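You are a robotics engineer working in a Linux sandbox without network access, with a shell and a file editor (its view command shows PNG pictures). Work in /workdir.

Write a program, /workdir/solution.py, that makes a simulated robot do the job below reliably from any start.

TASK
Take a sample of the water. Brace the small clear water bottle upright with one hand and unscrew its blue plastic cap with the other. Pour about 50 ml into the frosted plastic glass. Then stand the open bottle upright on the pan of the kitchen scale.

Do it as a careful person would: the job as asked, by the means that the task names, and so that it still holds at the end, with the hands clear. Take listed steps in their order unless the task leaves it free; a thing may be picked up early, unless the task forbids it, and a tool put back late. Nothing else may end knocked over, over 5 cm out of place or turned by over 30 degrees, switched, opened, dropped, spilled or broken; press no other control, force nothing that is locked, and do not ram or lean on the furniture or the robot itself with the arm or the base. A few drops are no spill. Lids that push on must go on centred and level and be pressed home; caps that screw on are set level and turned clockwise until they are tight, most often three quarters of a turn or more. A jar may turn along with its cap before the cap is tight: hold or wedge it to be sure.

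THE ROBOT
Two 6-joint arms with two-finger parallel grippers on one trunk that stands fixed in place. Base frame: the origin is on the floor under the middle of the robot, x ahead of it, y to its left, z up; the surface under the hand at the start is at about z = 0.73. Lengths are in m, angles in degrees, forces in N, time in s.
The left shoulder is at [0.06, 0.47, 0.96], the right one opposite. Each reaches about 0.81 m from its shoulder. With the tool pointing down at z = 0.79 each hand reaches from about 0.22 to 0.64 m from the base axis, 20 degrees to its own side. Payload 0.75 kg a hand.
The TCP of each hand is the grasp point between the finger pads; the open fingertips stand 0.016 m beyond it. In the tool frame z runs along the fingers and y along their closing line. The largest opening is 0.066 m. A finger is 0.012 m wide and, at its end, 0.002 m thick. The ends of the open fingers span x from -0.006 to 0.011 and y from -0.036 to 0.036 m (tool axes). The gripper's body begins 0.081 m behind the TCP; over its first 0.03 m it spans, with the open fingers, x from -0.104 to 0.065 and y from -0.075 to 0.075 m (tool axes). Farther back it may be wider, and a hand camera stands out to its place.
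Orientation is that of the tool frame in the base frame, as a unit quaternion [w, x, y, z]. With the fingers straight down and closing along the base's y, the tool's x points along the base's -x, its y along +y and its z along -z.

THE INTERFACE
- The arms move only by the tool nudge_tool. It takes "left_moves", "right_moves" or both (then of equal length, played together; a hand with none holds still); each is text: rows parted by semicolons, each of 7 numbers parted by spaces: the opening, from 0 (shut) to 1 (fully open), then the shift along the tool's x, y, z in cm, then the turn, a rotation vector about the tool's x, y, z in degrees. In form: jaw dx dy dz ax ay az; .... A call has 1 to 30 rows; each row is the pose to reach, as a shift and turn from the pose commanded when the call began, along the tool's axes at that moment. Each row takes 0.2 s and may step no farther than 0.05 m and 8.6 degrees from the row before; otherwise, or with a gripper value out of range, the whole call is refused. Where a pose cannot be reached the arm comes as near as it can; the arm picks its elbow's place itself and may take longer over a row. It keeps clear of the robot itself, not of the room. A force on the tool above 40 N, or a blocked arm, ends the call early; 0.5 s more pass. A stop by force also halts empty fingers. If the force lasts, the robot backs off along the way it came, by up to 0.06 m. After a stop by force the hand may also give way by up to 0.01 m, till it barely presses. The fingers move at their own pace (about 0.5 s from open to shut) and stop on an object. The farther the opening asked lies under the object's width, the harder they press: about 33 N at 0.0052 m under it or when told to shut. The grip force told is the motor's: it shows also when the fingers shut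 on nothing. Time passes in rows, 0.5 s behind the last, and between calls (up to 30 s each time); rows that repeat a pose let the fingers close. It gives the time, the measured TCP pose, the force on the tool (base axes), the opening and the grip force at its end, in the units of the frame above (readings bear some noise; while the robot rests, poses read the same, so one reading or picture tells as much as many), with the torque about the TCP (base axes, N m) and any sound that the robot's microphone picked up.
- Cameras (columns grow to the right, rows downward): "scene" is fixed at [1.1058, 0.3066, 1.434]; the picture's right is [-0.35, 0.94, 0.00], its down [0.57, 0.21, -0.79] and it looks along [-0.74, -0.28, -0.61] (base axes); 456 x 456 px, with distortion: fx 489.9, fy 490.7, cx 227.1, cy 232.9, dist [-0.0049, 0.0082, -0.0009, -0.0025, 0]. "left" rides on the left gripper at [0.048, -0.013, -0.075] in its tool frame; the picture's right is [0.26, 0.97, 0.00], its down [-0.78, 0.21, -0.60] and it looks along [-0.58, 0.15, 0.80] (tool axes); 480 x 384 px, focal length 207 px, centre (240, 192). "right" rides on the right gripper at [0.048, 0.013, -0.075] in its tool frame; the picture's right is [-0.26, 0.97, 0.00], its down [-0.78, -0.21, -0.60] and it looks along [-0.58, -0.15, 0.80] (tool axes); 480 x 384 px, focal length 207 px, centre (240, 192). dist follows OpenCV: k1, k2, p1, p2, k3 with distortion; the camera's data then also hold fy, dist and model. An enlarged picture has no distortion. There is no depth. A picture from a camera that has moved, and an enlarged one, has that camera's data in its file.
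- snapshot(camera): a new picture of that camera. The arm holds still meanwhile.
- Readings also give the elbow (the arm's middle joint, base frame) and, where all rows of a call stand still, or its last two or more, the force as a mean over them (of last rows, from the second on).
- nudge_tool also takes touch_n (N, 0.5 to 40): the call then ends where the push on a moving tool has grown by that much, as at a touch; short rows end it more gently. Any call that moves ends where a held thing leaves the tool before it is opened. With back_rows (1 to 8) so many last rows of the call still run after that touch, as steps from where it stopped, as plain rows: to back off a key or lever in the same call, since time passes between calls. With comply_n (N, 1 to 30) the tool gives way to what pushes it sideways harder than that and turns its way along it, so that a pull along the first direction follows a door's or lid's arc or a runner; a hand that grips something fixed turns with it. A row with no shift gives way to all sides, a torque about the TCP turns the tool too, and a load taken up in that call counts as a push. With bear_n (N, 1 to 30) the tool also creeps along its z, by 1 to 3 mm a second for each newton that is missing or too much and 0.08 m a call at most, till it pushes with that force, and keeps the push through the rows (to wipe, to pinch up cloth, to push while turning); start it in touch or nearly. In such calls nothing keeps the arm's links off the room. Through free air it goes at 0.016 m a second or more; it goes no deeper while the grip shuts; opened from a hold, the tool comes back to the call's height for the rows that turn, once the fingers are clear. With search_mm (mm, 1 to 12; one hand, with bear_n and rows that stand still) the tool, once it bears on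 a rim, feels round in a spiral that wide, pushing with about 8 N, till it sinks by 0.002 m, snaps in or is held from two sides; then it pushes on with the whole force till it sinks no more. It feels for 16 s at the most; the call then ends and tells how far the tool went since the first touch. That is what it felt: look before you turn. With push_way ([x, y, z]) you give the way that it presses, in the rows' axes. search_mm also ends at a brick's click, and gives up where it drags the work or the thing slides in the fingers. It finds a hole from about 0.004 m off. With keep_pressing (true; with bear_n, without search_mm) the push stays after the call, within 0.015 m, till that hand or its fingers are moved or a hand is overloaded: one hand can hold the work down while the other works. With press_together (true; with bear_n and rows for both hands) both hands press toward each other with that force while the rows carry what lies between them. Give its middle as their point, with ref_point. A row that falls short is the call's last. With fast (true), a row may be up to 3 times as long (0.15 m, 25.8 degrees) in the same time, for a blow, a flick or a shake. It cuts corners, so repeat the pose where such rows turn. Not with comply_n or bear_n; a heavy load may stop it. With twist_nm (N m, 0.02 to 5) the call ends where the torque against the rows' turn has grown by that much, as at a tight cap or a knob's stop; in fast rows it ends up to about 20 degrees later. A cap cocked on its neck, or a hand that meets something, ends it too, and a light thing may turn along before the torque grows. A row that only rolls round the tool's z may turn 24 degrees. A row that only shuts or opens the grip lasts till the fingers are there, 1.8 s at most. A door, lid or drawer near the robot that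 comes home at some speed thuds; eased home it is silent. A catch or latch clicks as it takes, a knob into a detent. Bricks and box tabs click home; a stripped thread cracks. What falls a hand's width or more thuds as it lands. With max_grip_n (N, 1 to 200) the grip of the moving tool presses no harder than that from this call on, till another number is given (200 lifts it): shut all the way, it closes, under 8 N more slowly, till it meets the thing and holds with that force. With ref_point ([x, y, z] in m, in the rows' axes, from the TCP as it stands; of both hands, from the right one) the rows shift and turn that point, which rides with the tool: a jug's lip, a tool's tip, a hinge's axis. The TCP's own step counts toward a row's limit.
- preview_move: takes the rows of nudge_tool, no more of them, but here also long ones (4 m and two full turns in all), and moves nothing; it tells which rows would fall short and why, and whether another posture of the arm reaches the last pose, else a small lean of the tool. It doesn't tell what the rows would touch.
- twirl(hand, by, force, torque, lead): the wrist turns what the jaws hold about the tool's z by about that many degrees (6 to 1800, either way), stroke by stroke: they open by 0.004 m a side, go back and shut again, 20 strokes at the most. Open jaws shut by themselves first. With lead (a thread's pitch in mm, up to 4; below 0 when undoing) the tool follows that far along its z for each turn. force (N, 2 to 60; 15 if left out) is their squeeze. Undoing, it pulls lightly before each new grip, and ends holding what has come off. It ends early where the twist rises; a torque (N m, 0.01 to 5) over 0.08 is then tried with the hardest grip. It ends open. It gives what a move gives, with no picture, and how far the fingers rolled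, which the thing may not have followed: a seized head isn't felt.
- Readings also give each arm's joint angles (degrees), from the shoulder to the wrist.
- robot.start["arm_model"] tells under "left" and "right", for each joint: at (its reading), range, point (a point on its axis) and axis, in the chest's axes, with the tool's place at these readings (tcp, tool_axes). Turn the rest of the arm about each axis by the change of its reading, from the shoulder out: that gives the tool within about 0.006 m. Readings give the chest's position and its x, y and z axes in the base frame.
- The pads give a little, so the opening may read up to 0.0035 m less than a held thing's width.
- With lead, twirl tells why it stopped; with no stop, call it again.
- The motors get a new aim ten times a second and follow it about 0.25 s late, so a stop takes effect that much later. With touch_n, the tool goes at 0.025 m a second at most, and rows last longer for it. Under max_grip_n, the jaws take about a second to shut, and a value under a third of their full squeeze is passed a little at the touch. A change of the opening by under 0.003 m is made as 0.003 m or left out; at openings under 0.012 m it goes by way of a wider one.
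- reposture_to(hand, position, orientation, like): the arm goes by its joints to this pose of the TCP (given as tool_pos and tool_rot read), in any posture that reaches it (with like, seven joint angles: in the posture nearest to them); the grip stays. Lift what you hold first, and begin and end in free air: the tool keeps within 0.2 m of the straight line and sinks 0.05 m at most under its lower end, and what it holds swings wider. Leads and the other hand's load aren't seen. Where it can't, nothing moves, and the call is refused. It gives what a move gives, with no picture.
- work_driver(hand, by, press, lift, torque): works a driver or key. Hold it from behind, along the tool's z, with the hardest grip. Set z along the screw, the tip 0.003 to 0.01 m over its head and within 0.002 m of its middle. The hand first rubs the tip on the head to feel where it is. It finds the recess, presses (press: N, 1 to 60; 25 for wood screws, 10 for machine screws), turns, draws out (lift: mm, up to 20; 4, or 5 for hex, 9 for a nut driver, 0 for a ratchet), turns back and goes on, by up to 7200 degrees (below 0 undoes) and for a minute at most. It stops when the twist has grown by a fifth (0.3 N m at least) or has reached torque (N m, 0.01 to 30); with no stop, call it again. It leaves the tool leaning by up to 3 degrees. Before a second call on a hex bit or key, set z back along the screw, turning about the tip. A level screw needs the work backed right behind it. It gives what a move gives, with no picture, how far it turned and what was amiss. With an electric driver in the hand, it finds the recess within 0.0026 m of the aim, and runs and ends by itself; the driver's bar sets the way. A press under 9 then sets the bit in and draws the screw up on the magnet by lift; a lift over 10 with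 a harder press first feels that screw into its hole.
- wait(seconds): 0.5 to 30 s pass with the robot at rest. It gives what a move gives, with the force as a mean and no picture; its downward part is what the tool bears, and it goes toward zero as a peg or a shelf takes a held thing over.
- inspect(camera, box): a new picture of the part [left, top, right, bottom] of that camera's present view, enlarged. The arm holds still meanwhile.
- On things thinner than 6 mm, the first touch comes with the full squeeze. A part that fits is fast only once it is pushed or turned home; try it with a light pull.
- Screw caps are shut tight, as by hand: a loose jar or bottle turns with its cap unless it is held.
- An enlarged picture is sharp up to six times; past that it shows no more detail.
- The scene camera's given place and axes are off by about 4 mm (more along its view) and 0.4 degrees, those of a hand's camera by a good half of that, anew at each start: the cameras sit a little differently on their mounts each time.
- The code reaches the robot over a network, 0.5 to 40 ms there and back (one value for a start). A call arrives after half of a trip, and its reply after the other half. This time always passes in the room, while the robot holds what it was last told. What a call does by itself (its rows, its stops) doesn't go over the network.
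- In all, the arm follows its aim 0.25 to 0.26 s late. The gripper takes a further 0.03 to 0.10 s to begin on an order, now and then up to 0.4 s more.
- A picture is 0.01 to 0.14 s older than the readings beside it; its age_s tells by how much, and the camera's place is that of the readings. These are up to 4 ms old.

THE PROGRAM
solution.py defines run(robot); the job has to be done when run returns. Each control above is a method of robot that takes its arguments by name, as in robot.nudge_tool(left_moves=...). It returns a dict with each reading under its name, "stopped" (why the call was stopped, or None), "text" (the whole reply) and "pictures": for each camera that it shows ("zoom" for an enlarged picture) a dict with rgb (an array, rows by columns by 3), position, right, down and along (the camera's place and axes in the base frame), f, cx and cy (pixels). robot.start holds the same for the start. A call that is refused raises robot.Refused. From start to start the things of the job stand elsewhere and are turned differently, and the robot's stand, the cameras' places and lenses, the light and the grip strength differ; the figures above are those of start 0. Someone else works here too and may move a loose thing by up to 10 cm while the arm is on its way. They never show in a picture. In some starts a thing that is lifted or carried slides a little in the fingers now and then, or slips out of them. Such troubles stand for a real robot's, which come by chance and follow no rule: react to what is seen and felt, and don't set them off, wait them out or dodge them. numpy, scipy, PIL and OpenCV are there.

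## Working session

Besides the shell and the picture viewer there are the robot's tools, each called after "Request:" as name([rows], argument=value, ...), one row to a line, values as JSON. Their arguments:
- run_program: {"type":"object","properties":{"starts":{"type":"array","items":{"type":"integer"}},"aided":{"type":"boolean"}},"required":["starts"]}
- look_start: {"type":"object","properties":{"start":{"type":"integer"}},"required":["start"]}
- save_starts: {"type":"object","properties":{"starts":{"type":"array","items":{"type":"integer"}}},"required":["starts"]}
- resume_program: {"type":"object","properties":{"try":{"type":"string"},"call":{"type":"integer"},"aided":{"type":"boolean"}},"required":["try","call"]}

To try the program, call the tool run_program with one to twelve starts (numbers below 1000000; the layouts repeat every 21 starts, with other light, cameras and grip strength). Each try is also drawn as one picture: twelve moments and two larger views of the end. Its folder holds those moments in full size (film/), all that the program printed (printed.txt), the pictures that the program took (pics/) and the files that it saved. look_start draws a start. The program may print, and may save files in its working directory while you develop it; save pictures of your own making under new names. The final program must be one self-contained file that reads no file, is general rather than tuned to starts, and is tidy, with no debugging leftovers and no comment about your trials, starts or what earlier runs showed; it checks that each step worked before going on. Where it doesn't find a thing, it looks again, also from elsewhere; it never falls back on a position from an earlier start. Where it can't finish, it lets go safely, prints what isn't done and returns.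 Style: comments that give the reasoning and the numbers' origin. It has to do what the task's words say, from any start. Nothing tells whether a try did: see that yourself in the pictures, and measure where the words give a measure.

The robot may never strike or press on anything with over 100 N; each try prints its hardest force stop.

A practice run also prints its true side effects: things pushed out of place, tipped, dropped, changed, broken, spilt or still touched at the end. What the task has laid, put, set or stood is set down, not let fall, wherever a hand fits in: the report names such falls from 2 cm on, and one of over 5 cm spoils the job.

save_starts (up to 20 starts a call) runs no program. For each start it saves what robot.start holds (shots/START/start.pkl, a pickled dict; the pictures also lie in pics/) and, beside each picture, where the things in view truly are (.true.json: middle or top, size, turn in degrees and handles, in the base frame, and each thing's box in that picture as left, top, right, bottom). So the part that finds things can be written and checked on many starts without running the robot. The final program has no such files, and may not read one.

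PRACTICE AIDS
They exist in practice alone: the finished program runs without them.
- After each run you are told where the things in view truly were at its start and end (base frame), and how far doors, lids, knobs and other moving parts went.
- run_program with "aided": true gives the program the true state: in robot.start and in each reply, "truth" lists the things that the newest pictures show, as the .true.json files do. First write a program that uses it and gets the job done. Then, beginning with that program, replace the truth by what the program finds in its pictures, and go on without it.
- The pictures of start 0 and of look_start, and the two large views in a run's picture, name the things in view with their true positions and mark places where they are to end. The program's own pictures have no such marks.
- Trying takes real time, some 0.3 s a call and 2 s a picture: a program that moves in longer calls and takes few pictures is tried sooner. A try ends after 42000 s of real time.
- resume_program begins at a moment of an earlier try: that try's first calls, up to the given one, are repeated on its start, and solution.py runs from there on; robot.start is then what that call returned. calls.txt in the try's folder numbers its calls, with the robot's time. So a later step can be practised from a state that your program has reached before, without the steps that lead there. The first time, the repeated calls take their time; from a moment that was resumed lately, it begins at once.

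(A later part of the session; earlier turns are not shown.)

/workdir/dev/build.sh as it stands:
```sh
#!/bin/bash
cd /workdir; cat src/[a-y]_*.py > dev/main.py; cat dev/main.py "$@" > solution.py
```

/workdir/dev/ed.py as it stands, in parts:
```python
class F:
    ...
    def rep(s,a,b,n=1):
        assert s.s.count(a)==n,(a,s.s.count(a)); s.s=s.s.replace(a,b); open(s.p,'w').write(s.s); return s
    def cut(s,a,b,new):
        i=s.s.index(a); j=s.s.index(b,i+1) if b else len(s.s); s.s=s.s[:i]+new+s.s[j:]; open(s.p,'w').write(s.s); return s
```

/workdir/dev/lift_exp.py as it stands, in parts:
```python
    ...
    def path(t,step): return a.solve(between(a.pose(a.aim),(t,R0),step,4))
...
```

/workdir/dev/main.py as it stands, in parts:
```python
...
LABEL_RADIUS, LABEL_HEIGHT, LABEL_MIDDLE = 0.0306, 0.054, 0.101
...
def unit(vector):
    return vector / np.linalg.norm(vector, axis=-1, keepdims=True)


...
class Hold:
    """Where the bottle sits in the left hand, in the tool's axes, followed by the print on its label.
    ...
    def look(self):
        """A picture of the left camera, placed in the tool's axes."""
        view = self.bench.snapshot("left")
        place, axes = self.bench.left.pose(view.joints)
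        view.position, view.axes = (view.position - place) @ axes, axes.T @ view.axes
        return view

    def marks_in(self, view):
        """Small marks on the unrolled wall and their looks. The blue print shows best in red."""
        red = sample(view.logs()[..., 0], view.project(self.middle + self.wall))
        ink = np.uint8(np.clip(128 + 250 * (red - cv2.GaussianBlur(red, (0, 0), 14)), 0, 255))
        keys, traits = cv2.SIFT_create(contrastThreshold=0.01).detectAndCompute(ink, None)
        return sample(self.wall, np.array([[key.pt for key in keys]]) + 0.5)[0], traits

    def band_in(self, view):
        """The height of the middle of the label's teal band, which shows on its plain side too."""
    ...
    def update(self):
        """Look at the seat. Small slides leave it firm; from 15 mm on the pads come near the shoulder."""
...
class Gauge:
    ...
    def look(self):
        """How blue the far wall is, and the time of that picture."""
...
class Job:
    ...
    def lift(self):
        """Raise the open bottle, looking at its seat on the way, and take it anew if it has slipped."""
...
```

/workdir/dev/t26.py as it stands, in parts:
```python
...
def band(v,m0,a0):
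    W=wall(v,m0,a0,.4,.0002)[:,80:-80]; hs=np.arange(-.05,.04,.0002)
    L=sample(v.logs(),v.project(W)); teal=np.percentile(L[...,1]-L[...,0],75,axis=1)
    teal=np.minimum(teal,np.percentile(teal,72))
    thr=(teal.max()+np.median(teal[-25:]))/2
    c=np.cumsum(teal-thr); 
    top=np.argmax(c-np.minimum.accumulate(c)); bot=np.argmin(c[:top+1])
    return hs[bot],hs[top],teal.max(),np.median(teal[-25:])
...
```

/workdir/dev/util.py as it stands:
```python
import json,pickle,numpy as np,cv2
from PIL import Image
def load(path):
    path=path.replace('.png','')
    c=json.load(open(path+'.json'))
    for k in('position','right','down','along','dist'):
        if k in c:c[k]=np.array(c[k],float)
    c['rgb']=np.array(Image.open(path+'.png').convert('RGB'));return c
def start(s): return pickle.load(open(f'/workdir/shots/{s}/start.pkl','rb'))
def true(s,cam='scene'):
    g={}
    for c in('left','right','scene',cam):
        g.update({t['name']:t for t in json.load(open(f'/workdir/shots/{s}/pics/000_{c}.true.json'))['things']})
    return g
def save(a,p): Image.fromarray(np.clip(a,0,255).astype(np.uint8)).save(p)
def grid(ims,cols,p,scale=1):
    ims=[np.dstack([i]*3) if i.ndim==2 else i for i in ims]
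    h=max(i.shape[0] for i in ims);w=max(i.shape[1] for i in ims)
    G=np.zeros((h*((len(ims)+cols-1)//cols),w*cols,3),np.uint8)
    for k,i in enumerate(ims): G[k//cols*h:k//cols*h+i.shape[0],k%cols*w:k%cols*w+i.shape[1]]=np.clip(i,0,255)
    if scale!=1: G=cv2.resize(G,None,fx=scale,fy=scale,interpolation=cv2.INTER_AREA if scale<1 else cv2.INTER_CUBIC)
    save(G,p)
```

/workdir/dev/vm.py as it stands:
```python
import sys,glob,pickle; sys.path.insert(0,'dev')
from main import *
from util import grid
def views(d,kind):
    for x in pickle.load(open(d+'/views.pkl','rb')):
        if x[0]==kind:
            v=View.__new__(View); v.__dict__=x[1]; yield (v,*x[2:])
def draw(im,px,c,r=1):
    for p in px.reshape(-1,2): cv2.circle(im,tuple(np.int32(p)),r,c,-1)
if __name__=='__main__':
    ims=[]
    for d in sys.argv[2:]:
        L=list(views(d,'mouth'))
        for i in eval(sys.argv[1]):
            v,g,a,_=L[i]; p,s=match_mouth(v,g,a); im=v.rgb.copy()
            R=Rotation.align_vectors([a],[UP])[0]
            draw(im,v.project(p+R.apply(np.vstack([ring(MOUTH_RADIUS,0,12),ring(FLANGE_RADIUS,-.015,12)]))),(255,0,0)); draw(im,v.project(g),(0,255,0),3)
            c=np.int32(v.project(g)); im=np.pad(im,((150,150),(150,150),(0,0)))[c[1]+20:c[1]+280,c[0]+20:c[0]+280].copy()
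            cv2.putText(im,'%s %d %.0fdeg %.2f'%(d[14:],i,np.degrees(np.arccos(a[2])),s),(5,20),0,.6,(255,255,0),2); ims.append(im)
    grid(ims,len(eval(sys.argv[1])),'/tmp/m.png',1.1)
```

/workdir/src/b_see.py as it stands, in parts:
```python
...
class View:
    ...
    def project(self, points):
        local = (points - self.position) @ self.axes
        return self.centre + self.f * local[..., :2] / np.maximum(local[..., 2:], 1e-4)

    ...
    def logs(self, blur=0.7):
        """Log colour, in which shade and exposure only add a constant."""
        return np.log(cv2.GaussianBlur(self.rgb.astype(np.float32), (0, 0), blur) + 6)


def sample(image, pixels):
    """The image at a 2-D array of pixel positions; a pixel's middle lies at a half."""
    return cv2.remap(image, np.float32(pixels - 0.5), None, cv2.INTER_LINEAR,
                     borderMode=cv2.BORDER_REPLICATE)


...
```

View /tmp/m.png

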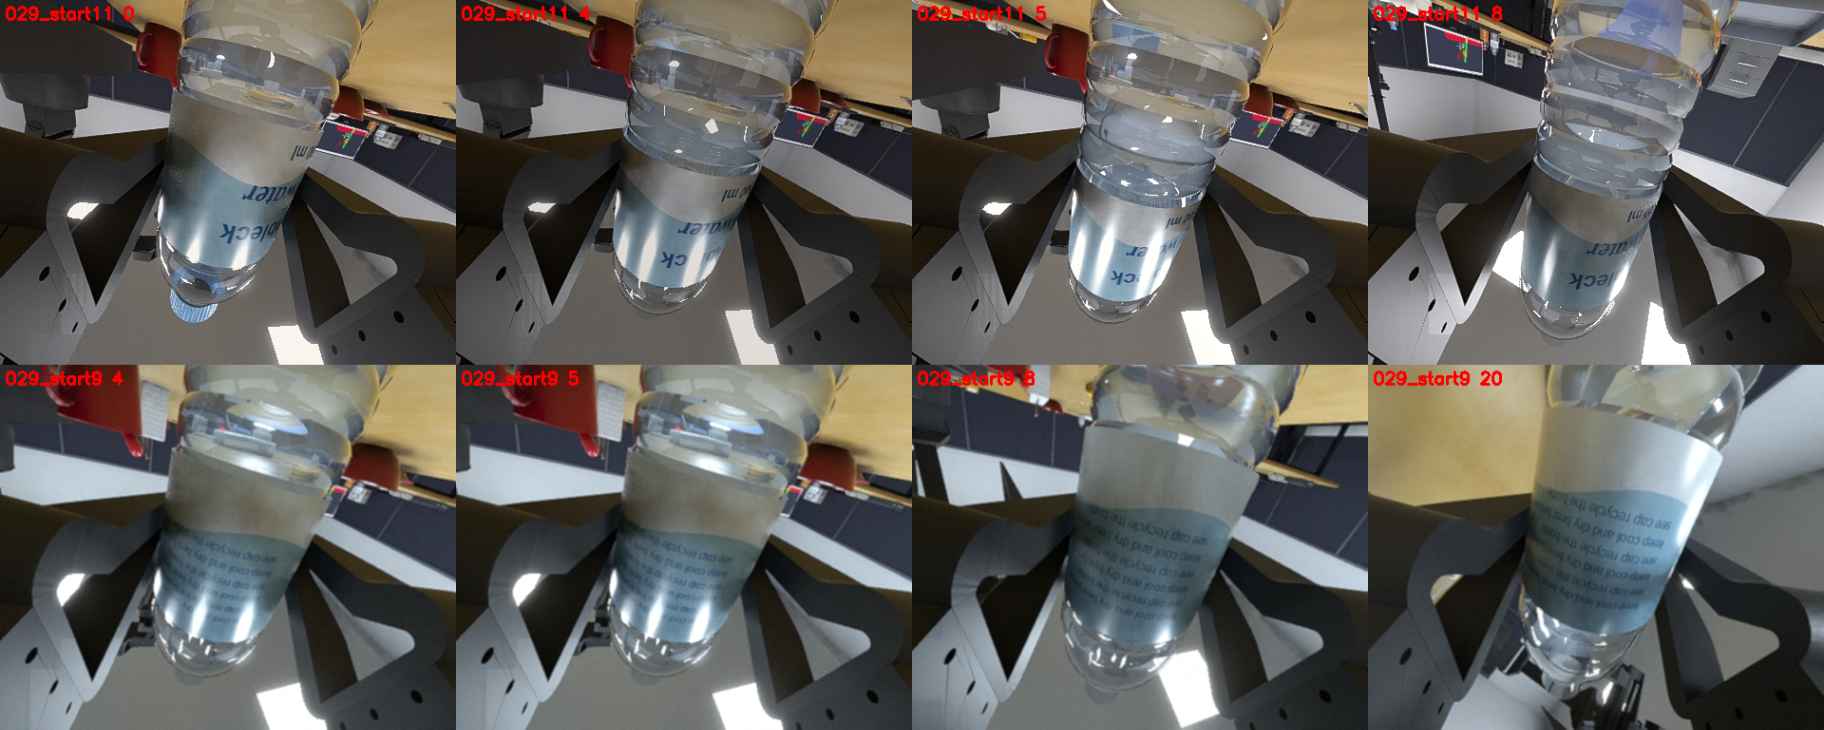

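```bash
cd /workdir; for o in "blur=2 cell=.0005" "blur=1.5 cell=.001" "blur=1.5 cell=.001 eps=.03" "blur=1 cell=.001 eps=.03 teal=1.5" "blur=2 cell=.001 eps=.01 teal=1.5"; do echo "== $o"; python dev/t31.py 'runs/029_start[1489]*' $o 2>&1 | cut -c1-700; done
```

```text
== blur=2 cell=.0005
runs/029_start10 0.13s 
  REF | [1] -0,-0,0 s0.94/0.35 (0,-0,0 t0)
runs/029_start11 0.16s 
  REF | [1] 0,0,0 s0.95/0.39 (-0,0,0 t0) | [5] -3,2,-9 s0.33/0.28 (-24,-3,2 t0) | [6] -9,-2,-4 s0.30/0.28 (-24,-5,-4 t3) | [7] 2,-5,9 s0.31/0.25 (-24,-5,-4 t3) | [8] -16,-5,8 s0.28/0.14 (-24,-5,-3 t4) | [9] -16,-8,3 s0.22/0.08 (-24,-5,-3 t) | [23] -16,-6,6 s0.29/0.11 (-24,-5,-3 t) | [26] -15,-8,3 s0.29/0.11 (-24,-5,-3 t) | [36] -16,-5,8 s0.27/0.15 (-24,-5,-3 t3) | [37] -15,-8,2 s0.26/0.15 (-24,-5,-3 t2)
runs/029_start13 0.15s 
  REF | [1] 0,0,0 s0.97/0.42 (0,-0,0 t0) | [20] -2,1,-3 s0.39/0.16 (-0,-0,-1 t) | [29] 0,0,0 s0.46/0.24 (-0,-0,-2 t)
runs/029_start4 0.15s 
  REF | [1] -0,-0,0 s0.92/0.36 (0,-0,1 t0) | [2] 31,4,-3 s0.17/0.11 (29,2,-9 t8) | [3] 33,4,0 s0.17/0.14 (31,5,-6 t8) | 
  REF | [4] 0,0,0 s0.99/0.37 (0,-0,-0 t0) | [7] 1,-8,-3 s0.23/0.15 (3,-4,-4 t3) | [8] 4,-5,3 s0.22/0.16 (-6,-6,-4 t) | [11] 4,-5,6 s0.23/0.14 (3,-4,-4 t) | [18] 5,-6,9 s0.16/0.13 (4,-6,-11 t) | [19] -11,2,18 s0.19/0.19 (4,-6,-10 t3) | [20] -11,2,18 s0.19/0.18 (4,-6,-11 t1) | [21] -11,2,18 s0.19/0.18 (5,-6,-10 t1) | [22] -11,2,18 s0.19/0.17 (-12,-11,-6 t1) | [23] 9,2,8 s0.18/0.15 (4,-6,-11 t) | [24] -11,2,18 s0.18/0.19 (-12,-11,-6 t3) | [25] -11,2,18 s0.18/0.18 (4,-6,-11 t3) | 
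  REF | [26] 0,0,0 s0.99/0.32 (0,-0,0 t0) | [47] -2,1,-3 s0.37/0.17 (0,-0,-2 t) | [56] 0,0,0 s0.37/0.15 (0,-0,-2 t1)
runs/029_start8 0.15s 
  REF | [1] 0,0,2 s0.94/0.30 (0,-0,1 t1) | [3] -0,-0,-2 s0.48/0.35 (-1,-1,7 t0) | [5] 2,-1,2 s0.39/0.31 (-5,-2,5 t0) | [10] -13,-5,-3 s0.41/0.36 (-13,-5,-3 t4) | [11] -13,-5,-3 s0.41/0.36 (-13,-5,-3 t4) | [12] 1,-2,2 s0.35/0.28 (- t0)
runs/029_start9 0.15s 
  REF | [1] 0,0,0 s0.97/0.43 (0,-0,1 t0) | 
  REF | [4] 0,0,0 s0.99/0.40 (-0,0,-0 t1) | [7] -3,-7,-8 s0.32/0.30 (5,-3,-6 t3) | [8] 6,-3,-3 s0.26/0.18 (-4,-5,-5 t) | [11] 6,-3,-3 s0.22/0.19 (6,-3,-5 t) | [12] 6,-3,-3 s0.21/0.20 (6,-3,-4 t) | [13] 2,-5,-3 s0.18/0.17 (-4,-5,-5 t) | [14] 3,-5,-3 s0.18/0.17 (7,-2,-3 t) | [15] -1,-6,-2 s0.18/0.16 (7,-3,-4 t) | [16] -2,-5,-2 s0.17/0.16 (-4,-5,-5 t) | [17] -2,-5,0 s0.18/0.16 (9,-3,-7 t) | [18] 10,-2,-4 s0.18/0.14 (10,-2,-4 t) | [19] 10,-2,-4 s0.15/0.13 (11,-2,-2 t) | [20] 0,-6,3 s0.15/0.12 (12,-2,-2 t) | [21] -1,-5,2 s0.16/0.11 (11,-2,-2 t) | [22] -3,-5,0 s0.15/0.11 (-10,-7,-5 t) | [23] -3,-5,0 s0.16/0.12 (10,-2,-5 t) | [24] 10,-2,-4 s0.16/0.11 (-9,-6,-3 t) | [25] 10,-2,-4 s0.16/0.12 (10,-2,-
score pct [14.8 17.  36.9] margin [-0.5  2.  18.3]
== blur=1.5 cell=.001
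runs/029_start10 0.06s 
  REF | [1] -1,-0,-2 s0.97/0.37 (0,-0,0 t0) | [7] 1,-1,2 s0.43/0.20 (0,-1,-1 t)
runs/029_start11 0.06s 
  REF | [1] -1,1,0 s0.94/0.38 (-0,0,0 t0) | [3] 1,1,3 s0.49/0.42 (-13,-2,1 t1) | [5] 0,1,-4 s0.31/0.27 (-24,-3,2 t0) | [6] -15,-8,2 s0.35/0.25 (-24,-5,-4 t3) | [8] -16,-3,10 s0.30/0.15 (-24,-5,-3 t4) | [15] -16,-8,3 s0.27/0.11 (-24,-5,-3 t) | [20] -16,-6,6 s0.28/0.11 (-23,-5,-3 t) | [31] -16,-8,3 s0.23/0.12 (-24,-5,-3 t) | [36] -16,-6,6 s0.27/0.11 (-24,-5,-3 t3)
runs/029_start13 0.05s 
  REF | [1] 0,0,0 s0.97/0.46 (0,-0,0 t0) | [15] 1,1,3 s0.34/0.21 (0,-0,-1 t) | [21] -3,2,-3 s0.39/0.25 (0,-1,-2 t) | [27] 2,-1,3 s0.45/0.30 (-0,-0,-1 t) | [30] 1,-1,0 s0.63/0.36 (-0,-0,-2 t1)
runs/029_start4 0.06s 
  REF | [1] 0,0,0 s0.95/0.35 (0,-0,1 t0) | [2] 33,2,2 s0.20/0.14 (29,2,-9 t8) | 
  REF | [4] 0,0,0 s1.00/0.41 (0,-0,-0 t0) | [7] 0,-8,-6 s0.27/0.19 (3,-4,-4 t3) | [8] 4,-5,2 s0.27/0.18 (-6,-6,-4 t) | [11] 4,-5,6 s0.29/0.20 (3,-4,-4 t) | [18] -16,-4,2 s0.18/0.11 (4,-6,-11 t) | [19] -12,1,16 s0.19/0.16 (4,-6,-10 t3) | [20] -10,0,16 s0.21/0.20 (4,-6,-11 t1) | [21] -9,0,18 s0.20/0.18 (5,-6,-10 t1) | [22] -6,-2,18 s0.22/0.20 (-12,-11,-6 t1) | [23] 7,-7,12 s0.21/0.12 (4,-6,-11 t) | [24] -9,-1,16 s0.20/0.19 (-12,-11,-6 t3) | [25] -9,-1,16 s0.20/0.20 (4,-6,-11 t3) | 
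  REF | [26] 0,0,0 s1.00/0.35 (0,-0,0 t0) | [33] 2,-1,3 s0.41/0.21 (0,-0,-2 t) | [45] -1,1,0 s0.36/0.18 (-0,-0,-2 t)
runs/029_start8 0.06s 
  REF | [1] 0,0,0 s0.96/0.30 (0,-0,1 t1) | [3] 2,-2,4 s0.54/0.38 (-1,-1,7 t0) | [5] 2,-3,-2 s0.40/0.30 (-5,-2,5 t0) | [7] 4,-1,2 s0.42/0.27 (-8,-2,5 t0) | [9] 1,-1,0 s0.44/0.28 (-14,-2,5 t0) | [10] -13,-5,-3 s0.41/0.37 (-13,-5,-3 t4) | [11] -13,-5,-3 s0.41/0.37 (-13,-5,-3 t4) | [12] 3,-4,2 s0.35/0.25 (- t0)
runs/029_start9 0.06s 
  REF | [1] 0,0,0 s0.98/0.46 (0,-0,1 t0) | [2] -1,-2,-3 s0.33/0.19 (-3,-3,-6 t6) | 
  REF | [4] 0,0,0 s1.00/0.47 (-0,0,-0 t1) | [7] 2,-5,0 s0.38/0.31 (5,-3,-6 t3) | [8] 7,-4,0 s0.26/0.20 (-4,-5,-5 t) | [9] 8,-4,2 s0.25/0.21 (6,-3,-4 t) | [10] 8,-4,2 s0.24/0.21 (6,-2,-3 t) | [11] 1,-8,-6 s0.23/0.19 (6,-3,-5 t) | [13] 0,-8,-6 s0.22/0.18 (-4,-5,-5 t) | [16] -12,2,10 s0.25/0.20 (-4,-5,-5 t) | [17] -1,-5,0 s0.21/0.15 (9,-3,-7 t) | [18] -1,-5,-3 s0.19/0.15 (10,-2,-4 t) | [19] 0,-5,-2 s0.17/0.13 (11,-2,-2 t) | [20] 0,-5,-2 s0.16/0.12 (12,-2,-2 t) | [21] 0,-6,2 s0.18/0.11 (11,-2,-2 t) | [22] -3,-5,0 s0.17/0.13 (-10,-7,-5 t) | [23] -3,-5,0 s0.17/0.14 (10,-2,-5 t) | [24] 9,2,-2 s0.18/0.11 (-9,-6,-3 t) | [26] 8,2,-4 s0.18/0.10 (11,-1,-1 t) | [28] 9,2,-3 s0.18/0.13 (9,-2,-6 t) | [29] -
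score pct [16.5 18.7 37.3] margin [ 0.3  3.6 16.1]
== blur=1.5 cell=.001 eps=.03
runs/029_start10 0.05s 
  REF | [1] -1,-0,-2 s0.97/0.39 (0,-0,0 t0) | [16] 2,-2,2 s0.47/0.23 (0,-1,-1 t)
runs/029_start11 0.06s 
  REF | [1] -1,1,0 s0.95/0.41 (-0,0,0 t0) | [3] 1,1,3 s0.50/0.43 (-13,-2,1 t1) | [5] -4,3,-9 s0.33/0.28 (-24,-3,2 t0) | [6] -9,-1,-3 s0.32/0.28 (-24,-5,-4 t3) | [7] -2,-3,-6 s0.34/0.31 (-24,-5,-4 t3) | [8] -16,-3,10 s0.32/0.18 (-24,-5,-3 t4) | [12] -16,-5,8 s0.31/0.14 (-24,-5,-3 t) | [13] -16,-8,3 s0.31/0.14 (-24,-5,-3 t) | [20] -16,-6,6 s0.30/0.12 (-23,-5,-3 t) | [30] -16,-7,3 s0.29/0.13 (-24,-5,-4 t)
runs/029_start13 0.05s 
  REF | [1] 0,0,0 s0.98/0.48 (0,-0,0 t0) | [21] -3,2,-3 s0.43/0.27 (0,-1,-2 t) | [26] 0,0,0 s0.49/0.30 (-0,-0,-1 t) | [28] 2,-1,3 s0.49/0.31 (1,-1,-0 t) | [30] 1,-1,0 s0.66/0.38 (-0,-0,-2 t1)
runs/029_start4 0.06s 
  REF | [1] 0,0,0 s0.96/0.38 (0,-0,1 t0) | [2] 34,-2,6 s0.23/0.15 (29,2,-9 t8) | [3] 33,4,2 s0.23/0.16 (31,5,-6 t8) | 
  REF | [4] 0,0,0 s1.00/0.45 (0,-0,-0 t0) | [5] -1,-0,-3 s0.92/0.45 (-0,-0,-2 t1) | [7] 2,-8,-2 s0.30/0.23 (3,-4,-4 t3) | [8] 4,-5,2 s0.30/0.21 (-6,-6,-4 t) | [12] 6,-6,8 s0.32/0.20 (-6,-6,-3 t) | [15] 4,-6,4 s0.30/0.19 (3,-4,-4 t) | [18] 7,-8,9 s0.20/0.18 (4,-6,-11 t) | [19] 4,-7,6 s0.19/0.15 (4,-6,-10 t3) | [23] 7,-7,12 s0.21/0.14 (4,-6,-11 t) | [24] -9,-1,16 s0.21/0.20 (-12,-11,-6 t3) | [25] -9,-1,16 s0.21/0.20 (4,-6,-11 t3) | 
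  REF | [26] 0,0,0 s1.00/0.39 (0,-0,0 t0) | [33] 2,-1,3 s0.44/0.23 (0,-0,-2 t) | [35] 3,-1,6 s0.44/0.22 (0,-0,-2 t) | [40] 1,0,3 s0.40/0.22 (-0,-0,-2 t) | [43] 0,0,0 s0.40/0.22 (-0,-0,-2 t) | [44] 3,-2,3 s0.40/0.22 (-0,-0,-2 t) | [46] -2,2,-2 s0.40/0.22 (-0,-0,-2 t) | [56] 1,-1,2 s0.43/0.15 (0,-0,-2 t1) | [57] -1,-0,-2 s0.54/0.28 (-0,-0,-2 t1)
runs/029_start8 0.06s 
  REF | [1] 0,0,0 s0.97/0.33 (0,-0,1 t1) | [3] 1,-1,3 s0.58/0.41 (-1,-1,7 t0) | [5] 1,-1,0 s0.41/0.36 (-5,-2,5 t0) | [6] 1,-1,0 s0.41/0.36 (-5,-1,6 t0) | [7] 4,-1,2 s0.43/0.29 (-8,-2,5 t0) | [9] 1,-1,0 s0.46/0.31 (-14,-2,5 t0) | [10] -13,-5,-3 s0.44/0.40 (-13,-5,-3 t4) | [11] -13,-5,-3 s0.44/0.40 (-13,-5,-3 t4) | [12] 2,-3,2 s0.38/0.27 (- t0)
runs/029_start9 0.06s 
  REF | [1] 0,0,0 s0.98/0.50 (0,-0,1 t0) | [2] -1,-2,-3 s0.33/0.19 (-3,-3,-6 t6) | 
  REF | [4] 0,0,0 s1.00/0.51 (-0,0,-0 t1) | [7] 2,-5,0 s0.41/0.32 (5,-3,-6 t3) | [8] 8,-4,2 s0.28/0.23 (-4,-5,-5 t) | [9] 8,-4,2 s0.28/0.23 (6,-3,-4 t) | [10] 9,-4,3 s0.27/0.23 (6,-2,-3 t) | [11] 2,-7,-6 s0.26/0.20 (6,-3,-5 t) | [14] 0,-8,-6 s0.24/0.19 (7,-2,-3 t) | [16] 0,-8,-6 s0.21/0.17 (-4,-5,-5 t) | [17] 0,-5,-2 s0.21/0.19 (9,-3,-7 t) | [18] -1,-5,-3 s0.19/0.19 (10,-2,-4 t) | [19] 1,-6,-2 s0.17/0.16 (11,-2,-2 t) | [20] 2,-7,0 s0.16/0.13 (12,-2,-2 t) | [21] 0,-6,2 s0.17/0.14 (11,-2,-2 t) | [22] -3,-5,0 s0.16/0.15 (-10,-7,-5 t) | [23] -3,-5,0 s0.17/0.16 (10,-2,-5 t) | [24] 11,-0,0 s0.18/0.13 (-9,-6,-3 t) | [25] 10,-0,-2 s0.19/0.14 (10,-2,-5 t) | [26] 2,-7,-2 s0.20/0.17 (11,-1,-1 t) | [27]
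score pct [16.2 19.9 40.7] margin [ 0.3  3.2 17.4]
== blur=1 cell=.001 eps=.03 teal=1.5
runs/029_start10 0.05s 
  REF | [1] -1,-0,-2 s0.95/0.34 (0,-0,0 t0) | [15] 2,-2,2 s0.54/0.21 (0,-1,-1 t)
runs/029_start11 0.05s 
  REF | [1] -1,1,0 s0.94/0.37 (-0,0,0 t0) | [3] 1,1,3 s0.46/0.44 (-13,-2,1 t1) | [4] 1,1,3 s0.46/0.44 (-13,-2,1 t1) | [5] -6,-4,2 s0.33/0.27 (-24,-3,2 t0) | [6] -15,-8,2 s0.40/0.31 (-24,-5,-4 t3) | [8] -16,-5,6 s0.34/0.13 (-24,-5,-3 t4) | [9] -16,-8,3 s0.32/0.12 (-24,-5,-3 t)
runs/029_start13 0.05s 
  REF | [1] 0,0,0 s0.97/0.45 (0,-0,0 t0) | [5] -3,2,-3 s0.40/0.24 (-0,-0,-2 t) | [24] -5,3,-6 s0.48/0.27 (0,-1,-2 t) | [25] -1,1,-2 s0.47/0.29 (0,-0,-1 t)
runs/029_start4 0.06s 
  REF | [1] 1,-1,2 s0.92/0.36 (0,-0,1 t0) | [2] 33,-1,6 s0.20/0.16 (29,2,-9 t8) | [3] 33,2,8 s0.21/0.17 (31,5,-6 t8) | 
  REF | [4] 0,0,0 s0.99/0.42 (0,-0,-0 t0) | [5] -1,-0,-3 s0.90/0.43 (-0,-0,-2 t1) | [7] 4,-7,2 s0.26/0.26 (3,-4,-4 t3) | [8] 4,-5,-3 s0.30/0.25 (-6,-6,-4 t) | [9] 3,-4,-3 s0.29/0.26 (3,-4,-4 t) | [10] 5,-7,4 s0.28/0.24 (3,-4,-4 t) | [11] 5,-7,4 s0.28/0.24 (3,-4,-4 t) | [17] 3,-5,4 s0.26/0.22 (3,-4,-4 t) | [18] 6,-8,8 s0.19/0.14 (4,-6,-11 t) | [19] 9,-8,-4 s0.23/0.16 (4,-6,-10 t3) | [23] 4,-6,-10 s0.20/0.17 (4,-6,-11 t) | [24] 8,-8,-6 s0.23/0.16 (-12,-11,-6 t3) | 
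  REF | [26] 0,0,0 s0.99/0.38 (0,-0,0 t0)
runs/029_start8 0.06s 
  REF | [1] 0,0,0 s0.95/0.33 (0,-0,1 t1) | [3] -1,-1,4 s0.56/0.49 (-1,-1,7 t0) | [5] -5,-1,4 s0.43/0.39 (-5,-2,5 t0) | [7] 4,-1,3 s0.40/0.37 (-8,-2,5 t0) | [8] 4,-1,3 s0.40/0.37 (-7,-2,6 t0) | [10] -13,-5,-3 s0.47/0.37 (-13,-5,-3 t4) | [12] 2,-2,2 s0.37/0.30 (- t0)
runs/029_start9 0.05s 
  REF | [1] 0,0,0 s0.98/0.51 (0,-0,1 t0) | 
  REF | [4] 0,0,0 s0.99/0.47 (-0,0,-0 t1) | [7] 2,-4,-2 s0.38/0.34 (5,-3,-6 t3) | [8] 8,-3,-2 s0.31/0.26 (-4,-5,-5 t) | [9] 7,-3,-3 s0.31/0.26 (6,-3,-4 t) | [10] 7,-3,-2 s0.31/0.26 (6,-2,-3 t) | [11] 7,-3,-2 s0.28/0.26 (6,-3,-5 t) | [12] 4,-5,-2 s0.27/0.26 (6,-3,-4 t) | [13] 4,-5,-2 s0.25/0.23 (-4,-5,-5 t) | [14] 3,-5,-3 s0.24/0.22 (7,-2,-3 t) | [15] 5,-5,2 s0.23/0.19 (7,-3,-4 t) | [16] 3,-5,-3 s0.22/0.20 (-4,-5,-5 t) | [17] 12,-3,-3 s0.22/0.17 (9,-3,-7 t) | [19] 12,-3,-3 s0.21/0.18 (11,-2,-2 t) | [20] 10,-2,-4 s0.20/0.16 (12,-2,-2 t) | [21] 10,-2,-4 s0.19/0.14 (11,-2,-2 t) | [36] 0,-5,-6 s0.36/0.30 (-0,-4,-5 t0) | [37] 11,-3,-4 s0.24/0.17 (2,-3,-1 t1)
score pct [19.1 22.3 42.3] margin [ 0.3  3.1 20.2]
== blur=2 cell=.001 eps=.01 teal=1.5
runs/029_start10 0.05s 
  REF | [1] 1,-1,2 s0.98/0.46 (0,-0,0 t0) | [2] 0,-1,-2 s0.94/0.44 (0,-1,-1 t1) | [16] 2,-2,2 s0.50/0.28 (0,-1,-1 t) | [34] 0,-1,-2 s0.62/0.27 (0,-1,-1 t0)
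runs/029_start11 0.06s 
  REF | [1] -1,1,0 s0.96/0.48 (-0,0,0 t0) | [3] 2,0,3 s0.48/0.44 (-13,-2,1 t1) | [4] 2,0,3 s0.48/0.44 (-13,-2,1 t1) | [5] 2,-2,-3 s0.33/0.27 (-24,-3,2 t0) | [6] -14,-9,3 s0.39/0.31 (-24,-5,-4 t3) | [8] -16,-3,10 s0.35/0.20 (-24,-5,-3 t4) | [12] -16,-5,8 s0.37/0.20 (-24,-5,-3 t) | [13] -16,-7,4 s0.36/0.17 (-24,-5,-3 t) | [36] -16,-3,12 s0.34/0.21 (-24,-5,-3 t3) | [37] -16,-5,6 s0.36/0.23 (-24,-5,-3 t2)
runs/029_start13 0.06s 
  REF | [1] 0,0,0 s0.98/0.58 (0,-0,0 t0) | [5] -4,3,-3 s0.44/0.31 (-0,-0,-2 t) | [7] -2,2,0 s0.42/0.29 (0,-1,-1 t) | [9] 2,-1,3 s0.43/0.30 (0,-0,-1 t) | [10] 0,0,0 s0.44/0.30 (-0,-0,-1 t) | [12] 2,-1,3 s0.44/0.30 (0,-0,-1 t) | [13] 0,0,0 s0.44/0.29 (0,-1,-1 t) | [14] 2,-1,3 s0.44/0.29 (0,-1,-1 t) | [30] 1,-1,0 s0.71/0.46 (-0,-0,-2 t1)
runs/029_start4 0.05s 
  REF | [1] 0,0,0 s0.96/0.50 (0,-0,1 t0) | [2] 34,-2,6 s0.26/0.17 (29,2,-9 t8) | 
  REF | [4] 0,0,0 s1.00/0.54 (0,-0,-0 t0) | [7] 0,-8,-8 s0.37/0.26 (3,-4,-4 t3) | [8] 2,-5,0 s0.36/0.24 (-6,-6,-4 t) | [10] 4,-6,3 s0.38/0.27 (3,-4,-4 t) | [12] 4,-5,6 s0.38/0.28 (-6,-6,-3 t) | [18] 1,-11,-4 s0.25/0.19 (4,-6,-11 t) | [19] 10,-9,-2 s0.23/0.21 (4,-6,-10 t3) | [20] 3,-7,2 s0.23/0.19 (4,-6,-11 t1) | [21] 3,-7,2 s0.22/0.18 (5,-6,-10 t1) | [22] 8,-8,-4 s0.24/0.22 (-12,-11,-6 t1) | [23] -3,-10,-15 s0.26/0.20 (4,-6,-11 t) | [24] -5,-15,-24 s0.23/0.24 (-12,-11,-6 t3) | [25] -5,-15,-24 s0.23/0.24 (4,-6,-11 t3) | 
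  REF | [26] 0,0,0 s1.00/0.50 (0,-0,0 t0) | [34] 2,-1,4 s0.50/0.30 (0,-0,-2 t) | [42] 0,0,2 s0.44/0.27 (0,-0,-2 t) | [57] -1,-0,-2 s0.57/0.35 (-0,-0,-2 t1)
runs/029_start8 0.05s 
  REF | [1] 0,0,0 s0.97/0.45 (0,-0,1 t1) | [3] 1,-1,3 s0.64/0.47 (-1,-1,7 t0) | [5] 2,-3,-2 s0.42/0.35 (-5,-2,5 t0) | [6] -6,-1,3 s0.42/0.39 (-5,-1,6 t0) | [7] 4,-2,0 s0.42/0.31 (-8,-2,5 t0) | [10] -14,-4,-4 s0.46/0.38 (-13,-5,-3 t4) | [12] 3,-4,2 s0.40/0.27 (- t0)
runs/029_start9 0.06s 
  REF | [1] 0,0,0 s0.99/0.58 (0,-0,1 t0) | [2] -2,-3,-4 s0.37/0.23 (-3,-3,-6 t6) | 
  REF | [4] 0,0,0 s1.00/0.59 (-0,0,-0 t1) | [7] -1,-8,-10 s0.48/0.40 (5,-3,-6 t3) | [8] 1,-7,-9 s0.33/0.28 (-4,-5,-5 t) | [9] 1,-7,-9 s0.33/0.29 (6,-3,-4 t) | [10] 1,-7,-8 s0.33/0.29 (6,-2,-3 t) | [16] 1,-8,-6 s0.25/0.20 (-4,-5,-5 t) | [17] 1,-6,-2 s0.22/0.21 (9,-3,-7 t) | [18] 1,-6,-2 s0.22/0.20 (10,-2,-4 t) | [19] 1,-6,-2 s0.20/0.18 (11,-2,-2 t) | [20] 0,-5,-2 s0.19/0.17 (12,-2,-2 t) | [21] 1,-6,0 s0.20/0.17 (11,-2,-2 t) | [22] 10,4,-2 s0.22/0.16 (-10,-7,-5 t) | [23] 9,4,-2 s0.21/0.17 (10,-2,-5 t) | [24] 12,1,2 s0.23/0.16 (-9,-6,-3 t) | [26] 7,4,-8 s0.23/0.16 (11,-1,-1 t) | [27] 13,-0,3 s0.24/0.16 (-1,-4,-6 t) | [28] 11,2,-2 s0.24/0.18 (9,-2,-6 t) | [29] 12,2,2 s0.25/0.16 (10,-2,-5 t) | [3
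score pct [19.3 22.8 44. ] margin [-1.4  4.2 16. ]
```

```bash
cd /workdir; cat > dev/t33.py <<'E'
import sys; sys.path.insert(0,'dev')
from vm import *
def wall_of(v,m,a,c=.0005,ang=50):
    side=unit(np.cross(a,v.position-m)); H=np.arange(-.07,.05,c); A=np.arange(-np.radians(ang),np.radians(ang),c/LABEL_RADIUS)[:,None]
    return H,m+H[:,None,None]*a+LABEL_RADIUS*(np.cos(A)*np.cross(side,a)+np.sin(A)*side)
if __name__=='__main__':
  ims=[]
  for d,idx in eval(sys.argv[1]):
    L=list(views('runs/'+d,'hold'))
    for i in idx:
        v,m,a,t=L[i]; H,W=wall_of(v,m,a); px=v.project(W); lg=sample(v.logs(),px)[::-1]; rgb=sample(v.rgb,px)[::-1]
        te=np.uint8(np.clip(128+300*(lg[...,1]-lg[...,0]),0,255)); im=np.hstack([rgb,np.dstack([te]*3)]).copy()
        cv2.putText(im,'%s %d'%(d[1:3]+d[9:],i),(2,12),0,.45,(255,0,0),1); ims.append(im)
  grid(ims,int(sys.argv[2]),'/tmp/m.png',float(sys.argv[3]))
E
python dev/t33.py "[('029_start11',[0,4,5,8]),('029_start9',[4,7,8,20]),('029_start8',[0,3,5,10]),('029_start4',[0,2,4,19]),('029_start10',[0,3,10,25]),('029_start13',[0,3,10,25]),('022_start2',[0,2,5,10]),('027_start5',[0,3,10,25])]" 8 1.1
```

```text
(no output)
```

View /tmp/m.png

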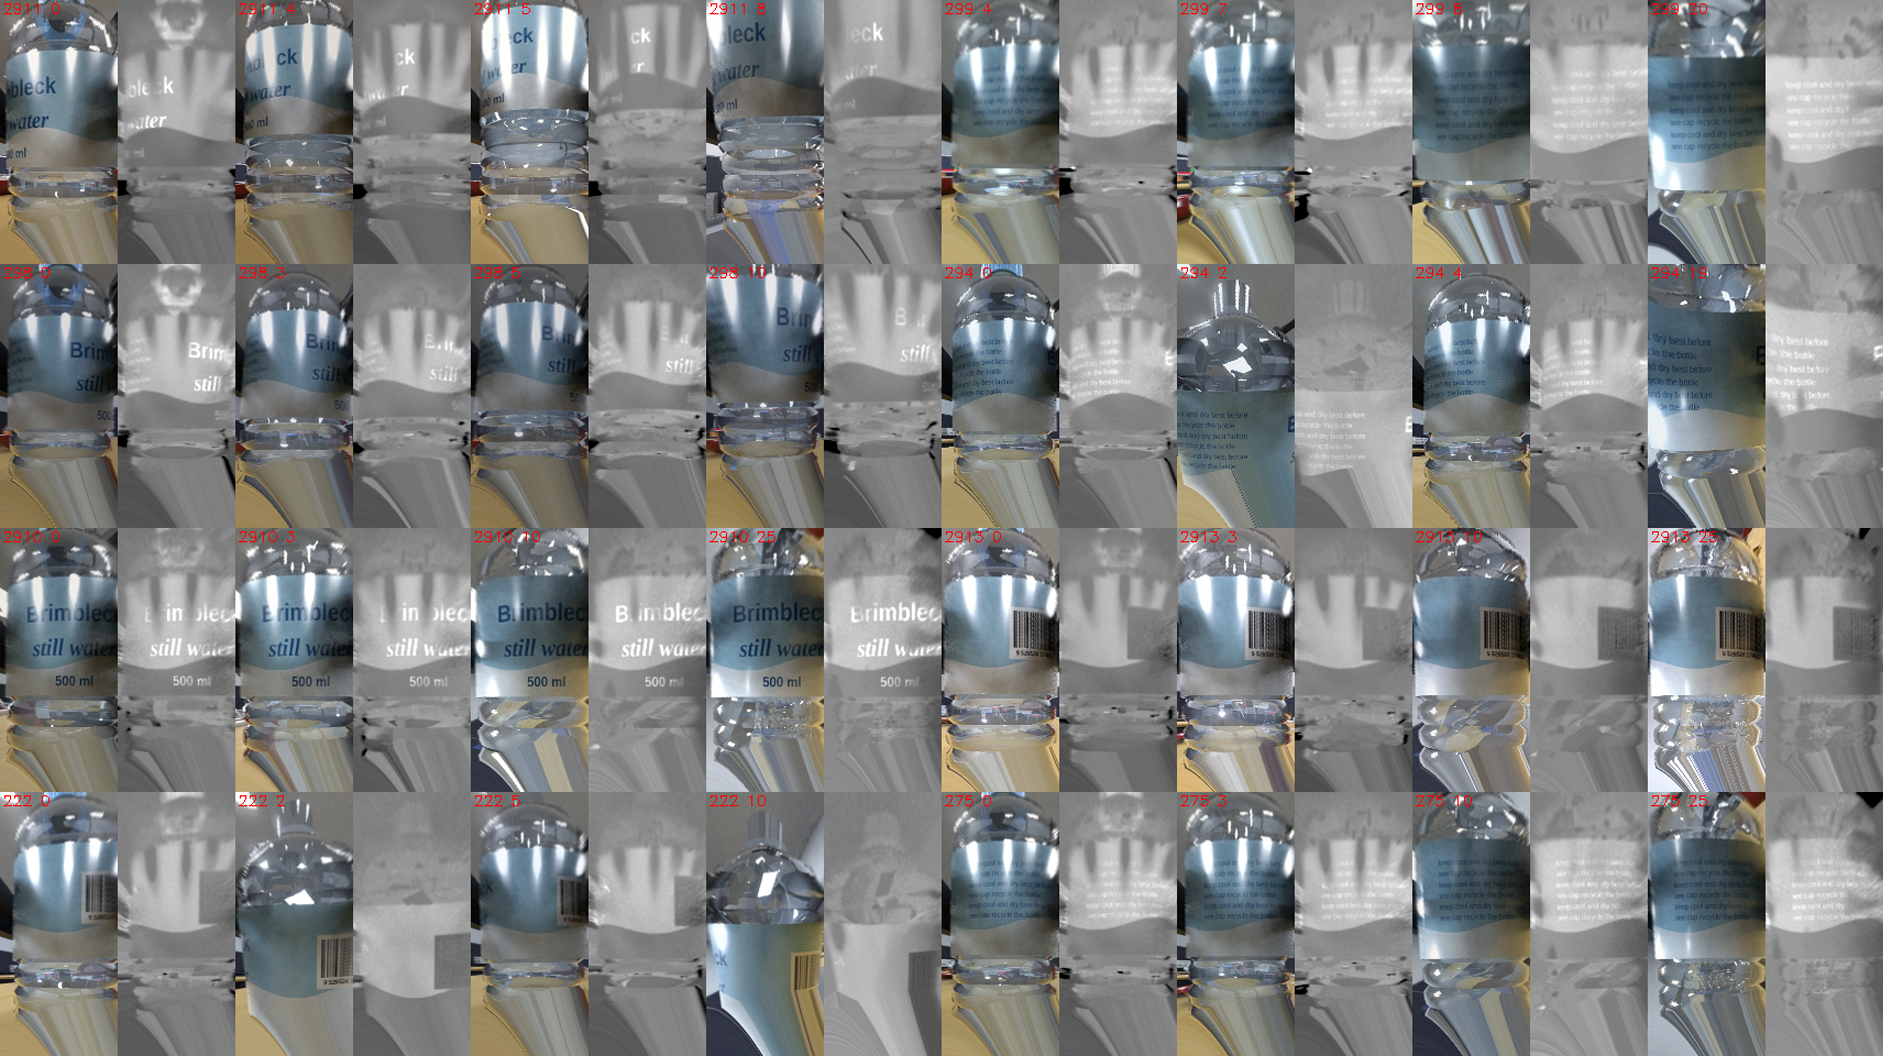

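```bash
cd /workdir; cat dev/ed.py; python - <<'E'
import sys; sys.path.insert(0,'dev')
from ed import F
f=F('f_water')
f.rep('''        view = self.look()
        marks, traits = self.marks_in(view)
        printed = np.abs(marks @ self.axis) < LABEL_HEIGHT / 2 - 0.002
        self.marks, self.traits, self.band = marks[printed], traits[printed], self.band_in(view)
''','''        self.marks = self.traits = self.band = None
''')
f.rep('''    def measure(self, view):
        """Slide along x and z, tip and spin since the grip; None if too few marks are found again."""
        marks, traits = self.marks_in(view)
        pairs = [(best.queryIdx, best.trainIdx) for best, second in cv2.BFMatcher().knnMatch(self.traits, traits, 2)
                 if best.distance < 0.8 * second.distance]
        if len(pairs) < 8:
            return None
''','''    def remember(self):
        """Note the label's looks before the first lift. The cap has to be off, as it tints the shoulder."""
        view = self.look()
        marks, traits = self.marks_in(view)
        printed = np.abs(marks @ self.axis) < LABEL_HEIGHT / 2 - 0.002
        self.marks, self.traits, self.band = marks[printed], traits[printed], self.band_in(view)

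    def measure(self, view, sunk):
        """Slide along x and z, tip and spin since the grip; None if too few marks are found again.

        The small print repeats every 11 mm, so a mark has to have sunk about as far as the band.
        """
        marks, traits = self.marks_in(view)
        pairs = [(best.queryIdx, best.trainIdx) for best, second in cv2.BFMatcher().knnMatch(self.traits, traits, 2)
                 if best.distance < 0.8 * second.distance
                 and abs((self.marks[best.queryIdx] - marks[best.trainIdx]) @ self.first_axis - sunk) < 0.006]
        if len(pairs) < 8:
            return None
''')
f.rep('''        gap, view = self.bench.left.gap, self.look()
        sunk, change = self.band - self.band_in(view), self.measure(view)
''','''        if self.marks is None:
            return self.remember()
        gap, view = self.bench.left.gap, self.look()
        sunk = self.band - self.band_in(view)
        change = self.measure(view, sunk)
''')
E
dev/build.sh
cat > dev/t34.py <<'E'
import sys,re; sys.path.insert(0,'dev')
from vm import *
class B: pass
def mk(v,m,a):
    h=Hold.__new__(Hold); h.bench=B(); h.bench.left=B(); h.bench.left.gap=h.gap=.05; h.change=np.zeros(3); h.middle,h.axis,h.first_axis=m,a,a
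    side=unit(np.cross(a,v.position-m)); ang=np.radians(np.arange(-62,62,.4))[:,None]
    h.wall=h.HEIGHTS[:,None,None]*a+LABEL_RADIUS*(np.cos(ang)*np.cross(side,a)+np.sin(ang)*side); h.marks=None; h.firm=True; return h
for d in sorted(glob.glob(sys.argv[1])):
    prev=None; out=[]; first=True; last=None
    for k,(v,m0,a0,t) in enumerate(views(d,'hold')):
        if prev is None or not np.allclose(prev,m0):
            prev=m0; h=mk(v,m0,a0); out.append('REF'); last=np.zeros(3)
            if first and int(d[5:8])<30: first=False; continue
        h.look=lambda:v; new=h.marks is None; h.update()
        if new: continue
        s=h.band-h.band_in(v); m=h.measure(v,s); r=h.change*[1000,1000,57.3]
        if np.abs(r-last).max()>2.5: out.append('[%d] %.0f,%.0f,%.0f b%.0f%s%s'%(k,*r,s*1000,' none' if m is None else '' if np.allclose(m[:3],h.change) else ' rej',' t%s'%t['tilt'] if t and t['tilt']<25 else '')); last=r
    print(d[5:],' | '.join(out))
E
python dev/t34.py 'runs/02*' 2>&1 | cut -c1-900
```

```text
class F:
    def __init__(s,n): s.p='/workdir/src/'+n+'.py' if '/' not in n else n; s.s=open(s.p).read()
    def rep(s,a,b,n=1):
        assert s.s.count(a)==n,(a,s.s.count(a)); s.s=s.s.replace(a,b); open(s.p,'w').write(s.s); return s
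    def cut(s,a,b,new):
        i=s.s.index(a); j=s.s.index(b,i+1) if b else len(s.s); s.s=s.s[:i]+new+s.s[j:]; open(s.p,'w').write(s.s); return s
020_start1 REF | [4] 9,0,-2 b9 t2 | [5] 8,1,-11 b12 | [6] 9,2,-22 b17 | [7] 8,2,-28 b19
020_start12 REF
020_start26 REF
020_start7 REF | REF | [5] 15,-0,-1 b13 t1 | REF | REF
021_start0 REF
021_start1 REF | [5] 2,-1,-3 b2 | [6] 3,-3,-7 b5
021_start26 REF | [3] 1,-2,-3 b0 t1
021_start7 REF | REF | REF | REF | [11] 4,-1,-3 b2 t1
022_start1 REF | [4] 0,-1,-3 b0 t1
022_start2 REF | [2] 27,8,-5 b29 t6 | REF | [6] 31,0,0 b31 none t5 | [7] 38,0,0 b34 none t8 | [8] 41,0,0 b35 none t10 | [21] 34,0,0 b28 none t8
022_start26 REF
022_start7 REF | [4] 13,-2,-8 b14 t7
023_start2 REF | [4] 4,-4,-2 b-1 t6 | [5] 3,-7,-8 b-1 | [6] 4,-5,-3 b-1 | [7] 2,-6,-7 b-1 | [8] 5,-5,-2 b-1 | [10] 2,1,0 b-2 | [11] -2,1,0 b-2 none | [15] 7,-7,-2 b-2
023_start3 REF
Traceback (most recent call last):
  File "/workdir/dev/t34.py", line 10, in <module>
    for k,(v,m0,a0,t) in enumerate(views(d,'hold')):
                         ~~~~~~~~~^^^^^^^^^^^^^^^^^
  File "/workdir/dev/vm.py", line 5, in views
    for x in pickle.load(open(d+'/views.pkl','rb')):
                         ~~~~^^^^^^^^^^^^^^^^^^^^^
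FileNotFoundError: [Errno 2] No such file or directory: 'runs/024_start2/views.pkl'
```

```bash
cd /workdir; python dev/t34.py 'runs/02[7-9]*' 2>&1 | cut -c1-900
```

```text
027_start2 REF | [5] 3,-5,-4 b-1 | [12] 4,-3,-0 b-1 | [13] 3,-5,-4 b-1 | [27] 3,-3,-2 b-1 | [29] 2,-4,-5 b-1 | [31] 7,-5,-4 b2 t2
027_start4 REF | [2] 28,1,1 b26 t1 | REF | REF | [10] 4,-1,-2 b3 t2 | REF | REF | REF | [50] 5,-2,-2 b2 t1 | [51] 9,-1,-2 b7 t1
027_start5 REF | [12] -1,-1,-4 b1 | [15] 1,-1,-1 b1 | [31] 6,-4,-1 b1 t0
027_start6 REF | [2] 18,2,-1 b17 t1 | REF | [8] 2,-3,-3 b0 t3 | [32] 4,-4,-6 b2 t1
Traceback (most recent call last):
  File "/workdir/dev/t34.py", line 10, in <module>
    for k,(v,m0,a0,t) in enumerate(views(d,'hold')):
                         ~~~~~~~~~^^^^^^^^^^^^^^^^^
  File "/workdir/dev/vm.py", line 5, in views
    for x in pickle.load(open(d+'/views.pkl','rb')):
                         ~~~~^^^^^^^^^^^^^^^^^^^^^
FileNotFoundError: [Errno 2] No such file or directory: 'runs/028_start4/views.pkl'
```

```bash
cd /workdir; python dev/t34.py 'runs/029*' 2>&1 | cut -c1-900
```

```text
029_start10 REF
029_start11 REF | [3] -13,-2,1 b-12 t1 | [5] 59,-2,2 b59 none t0 | [6] 70,-2,2 b59 none t3
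029_start13 REF
029_start4 REF | [2] 29,2,-8 b35 t8 | [3] 32,5,-5 b34 t8 | REF | [8] 2,-4,-5 b-0 t3 | [11] 4,-4,-3 b-1 | [19] 4,-6,-10 b0 | REF | [58] -0,-0,-3 b1 t1
029_start8 REF | [3] -2,-1,4 b-3 t0 | [5] -6,-1,3 b-7 t0 | [9] 60,-2,4 b57 none t0 | [10] -13,-5,-5 b-10 t4 | [12] 58,-5,-5 b57 none t0
029_start9 REF | [2] 17,2,-6 b19 t6 | REF | [8] 5,-3,-6 b4 t3 | [12] 7,-2,-2 b4 | [13] 6,-3,-5 b4 | [14] 7,-3,-2 b4 | [18] 9,-3,-6 b9 | [20] 11,-2,-2 b9 | [34] 10,-2,-5 b9
```

```bash
cd /workdir; python - <<'E'
import sys; sys.path.insert(0,'dev')
from ed import F
f=F('f_water')
f.cut('''        run = np.cumsum(teal''','''    def remember''','''        outward = np.abs(np.arange(-200, 201) * 0.0002) - 0.02  # from the edges of a band that is 40 mm high
        edges = -outward * np.exp(-(outward / 0.006) ** 2)
        return self.HEIGHTS[np.argmax(np.convolve(np.pad(teal, 200, "edge"), edges, "valid"))]

''')
E
dev/build.sh; python dev/t34.py 'runs/029*' 2>&1 | cut -c1-900; python dev/t34.py 'runs/027*' 2>&1 | cut -c1-900;  python dev/t34.py 'runs/02[0-3]*' 2>&1 | cut -c1-900
```

```text
029_start10 REF
029_start11 REF | [3] -13,-2,1 b-13 t1 | [5] 32,-2,2 b31 none t0 | [6] -23,-5,-3 b-24 t3
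029_start13 REF
029_start4 REF | [2] 29,2,-8 b34 t8 | [3] 32,5,-5 b34 t8 | REF | [8] 2,-4,-5 b0 t3 | [11] 4,-4,-3 b-0 | [19] 4,-6,-11 b1 | REF | [58] -0,-0,-3 b1 t1
029_start8 REF | [3] -2,-1,4 b-3 t0 | [5] -6,-1,3 b-7 t0 | [9] -12,-2,7 b-15 t0 | [10] -13,-5,-5 b-12 t4 | [12] -23,-5,-5 b-24 none t0
029_start9 REF | [2] 17,2,-6 b19 t6 | REF | [8] 5,-3,-6 b3 t3 | [12] 7,-2,-2 b6 | [13] 6,-3,-5 b6 | [14] 7,-3,-2 b7 | [18] 9,-3,-6 b10 | [20] 11,-2,-2 b10 | [34] 10,-2,-5 b10
027_start2 REF | [5] 4,-5,-2 b2 | [16] 2,-5,-5 b2 | [18] 3,-3,-2 b2 | [21] 3,-5,-4 b2 | [27] 3,-3,-2 b2 | [29] 2,-4,-5 b1 | [31] 7,-5,-4 b5 t2
027_start4 REF | [2] 28,1,1 b27 t1 | REF | REF | [10] 4,-1,-2 b3 t2 | REF | REF | REF | [50] 5,-2,-2 b3 t1 | [51] 9,-1,-2 b8 t1
027_start5 REF | [12] -1,-1,-4 b1 | [15] 1,-1,-1 b1 | [31] 6,-4,-1 b3 t0
027_start6 REF | [2] 18,2,-1 b17 t1 | REF | [8] 2,-3,-3 b0 t3 | [32] 4,-4,-6 b3 t1
020_start1 REF | [4] 9,0,-2 b9 t2 | [5] 8,1,-11 b13 | [6] 9,2,-22 b18 | [7] 8,2,-28 b20
020_start12 REF
020_start26 REF
020_start7 REF | REF | [5] 15,-0,-1 b13 t1 | REF | REF
021_start0 REF
021_start1 REF | [5] 2,-1,-3 b3 | [6] 3,-3,-7 b6
021_start26 REF | [3] 1,-2,-3 b1 t1
021_start7 REF | REF | REF | REF | [11] 4,-1,-3 b3 t1
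022_start1 REF | [4] 0,-1,-3 b0 t1
022_start2 REF | [2] 27,8,-5 b29 t6 | REF | [6] 32,0,0 b32 none t5 | [7] 40,0,0 b35 none t8
022_start26 REF
022_start7 REF | [4] 13,-2,-8 b13 t7
023_start2 REF | [4] 4,-4,-2 b3 t6 | [5] 3,-7,-8 b2 | [6] 4,-5,-3 b2 | [7] 2,-6,-7 b2 | [8] 5,-5,-2 b2 | [10] 2,1,0 b4 | [16] 7,-5,0 b5 | [17] 11,-5,0 b5 none t7
023_start3 REF
```

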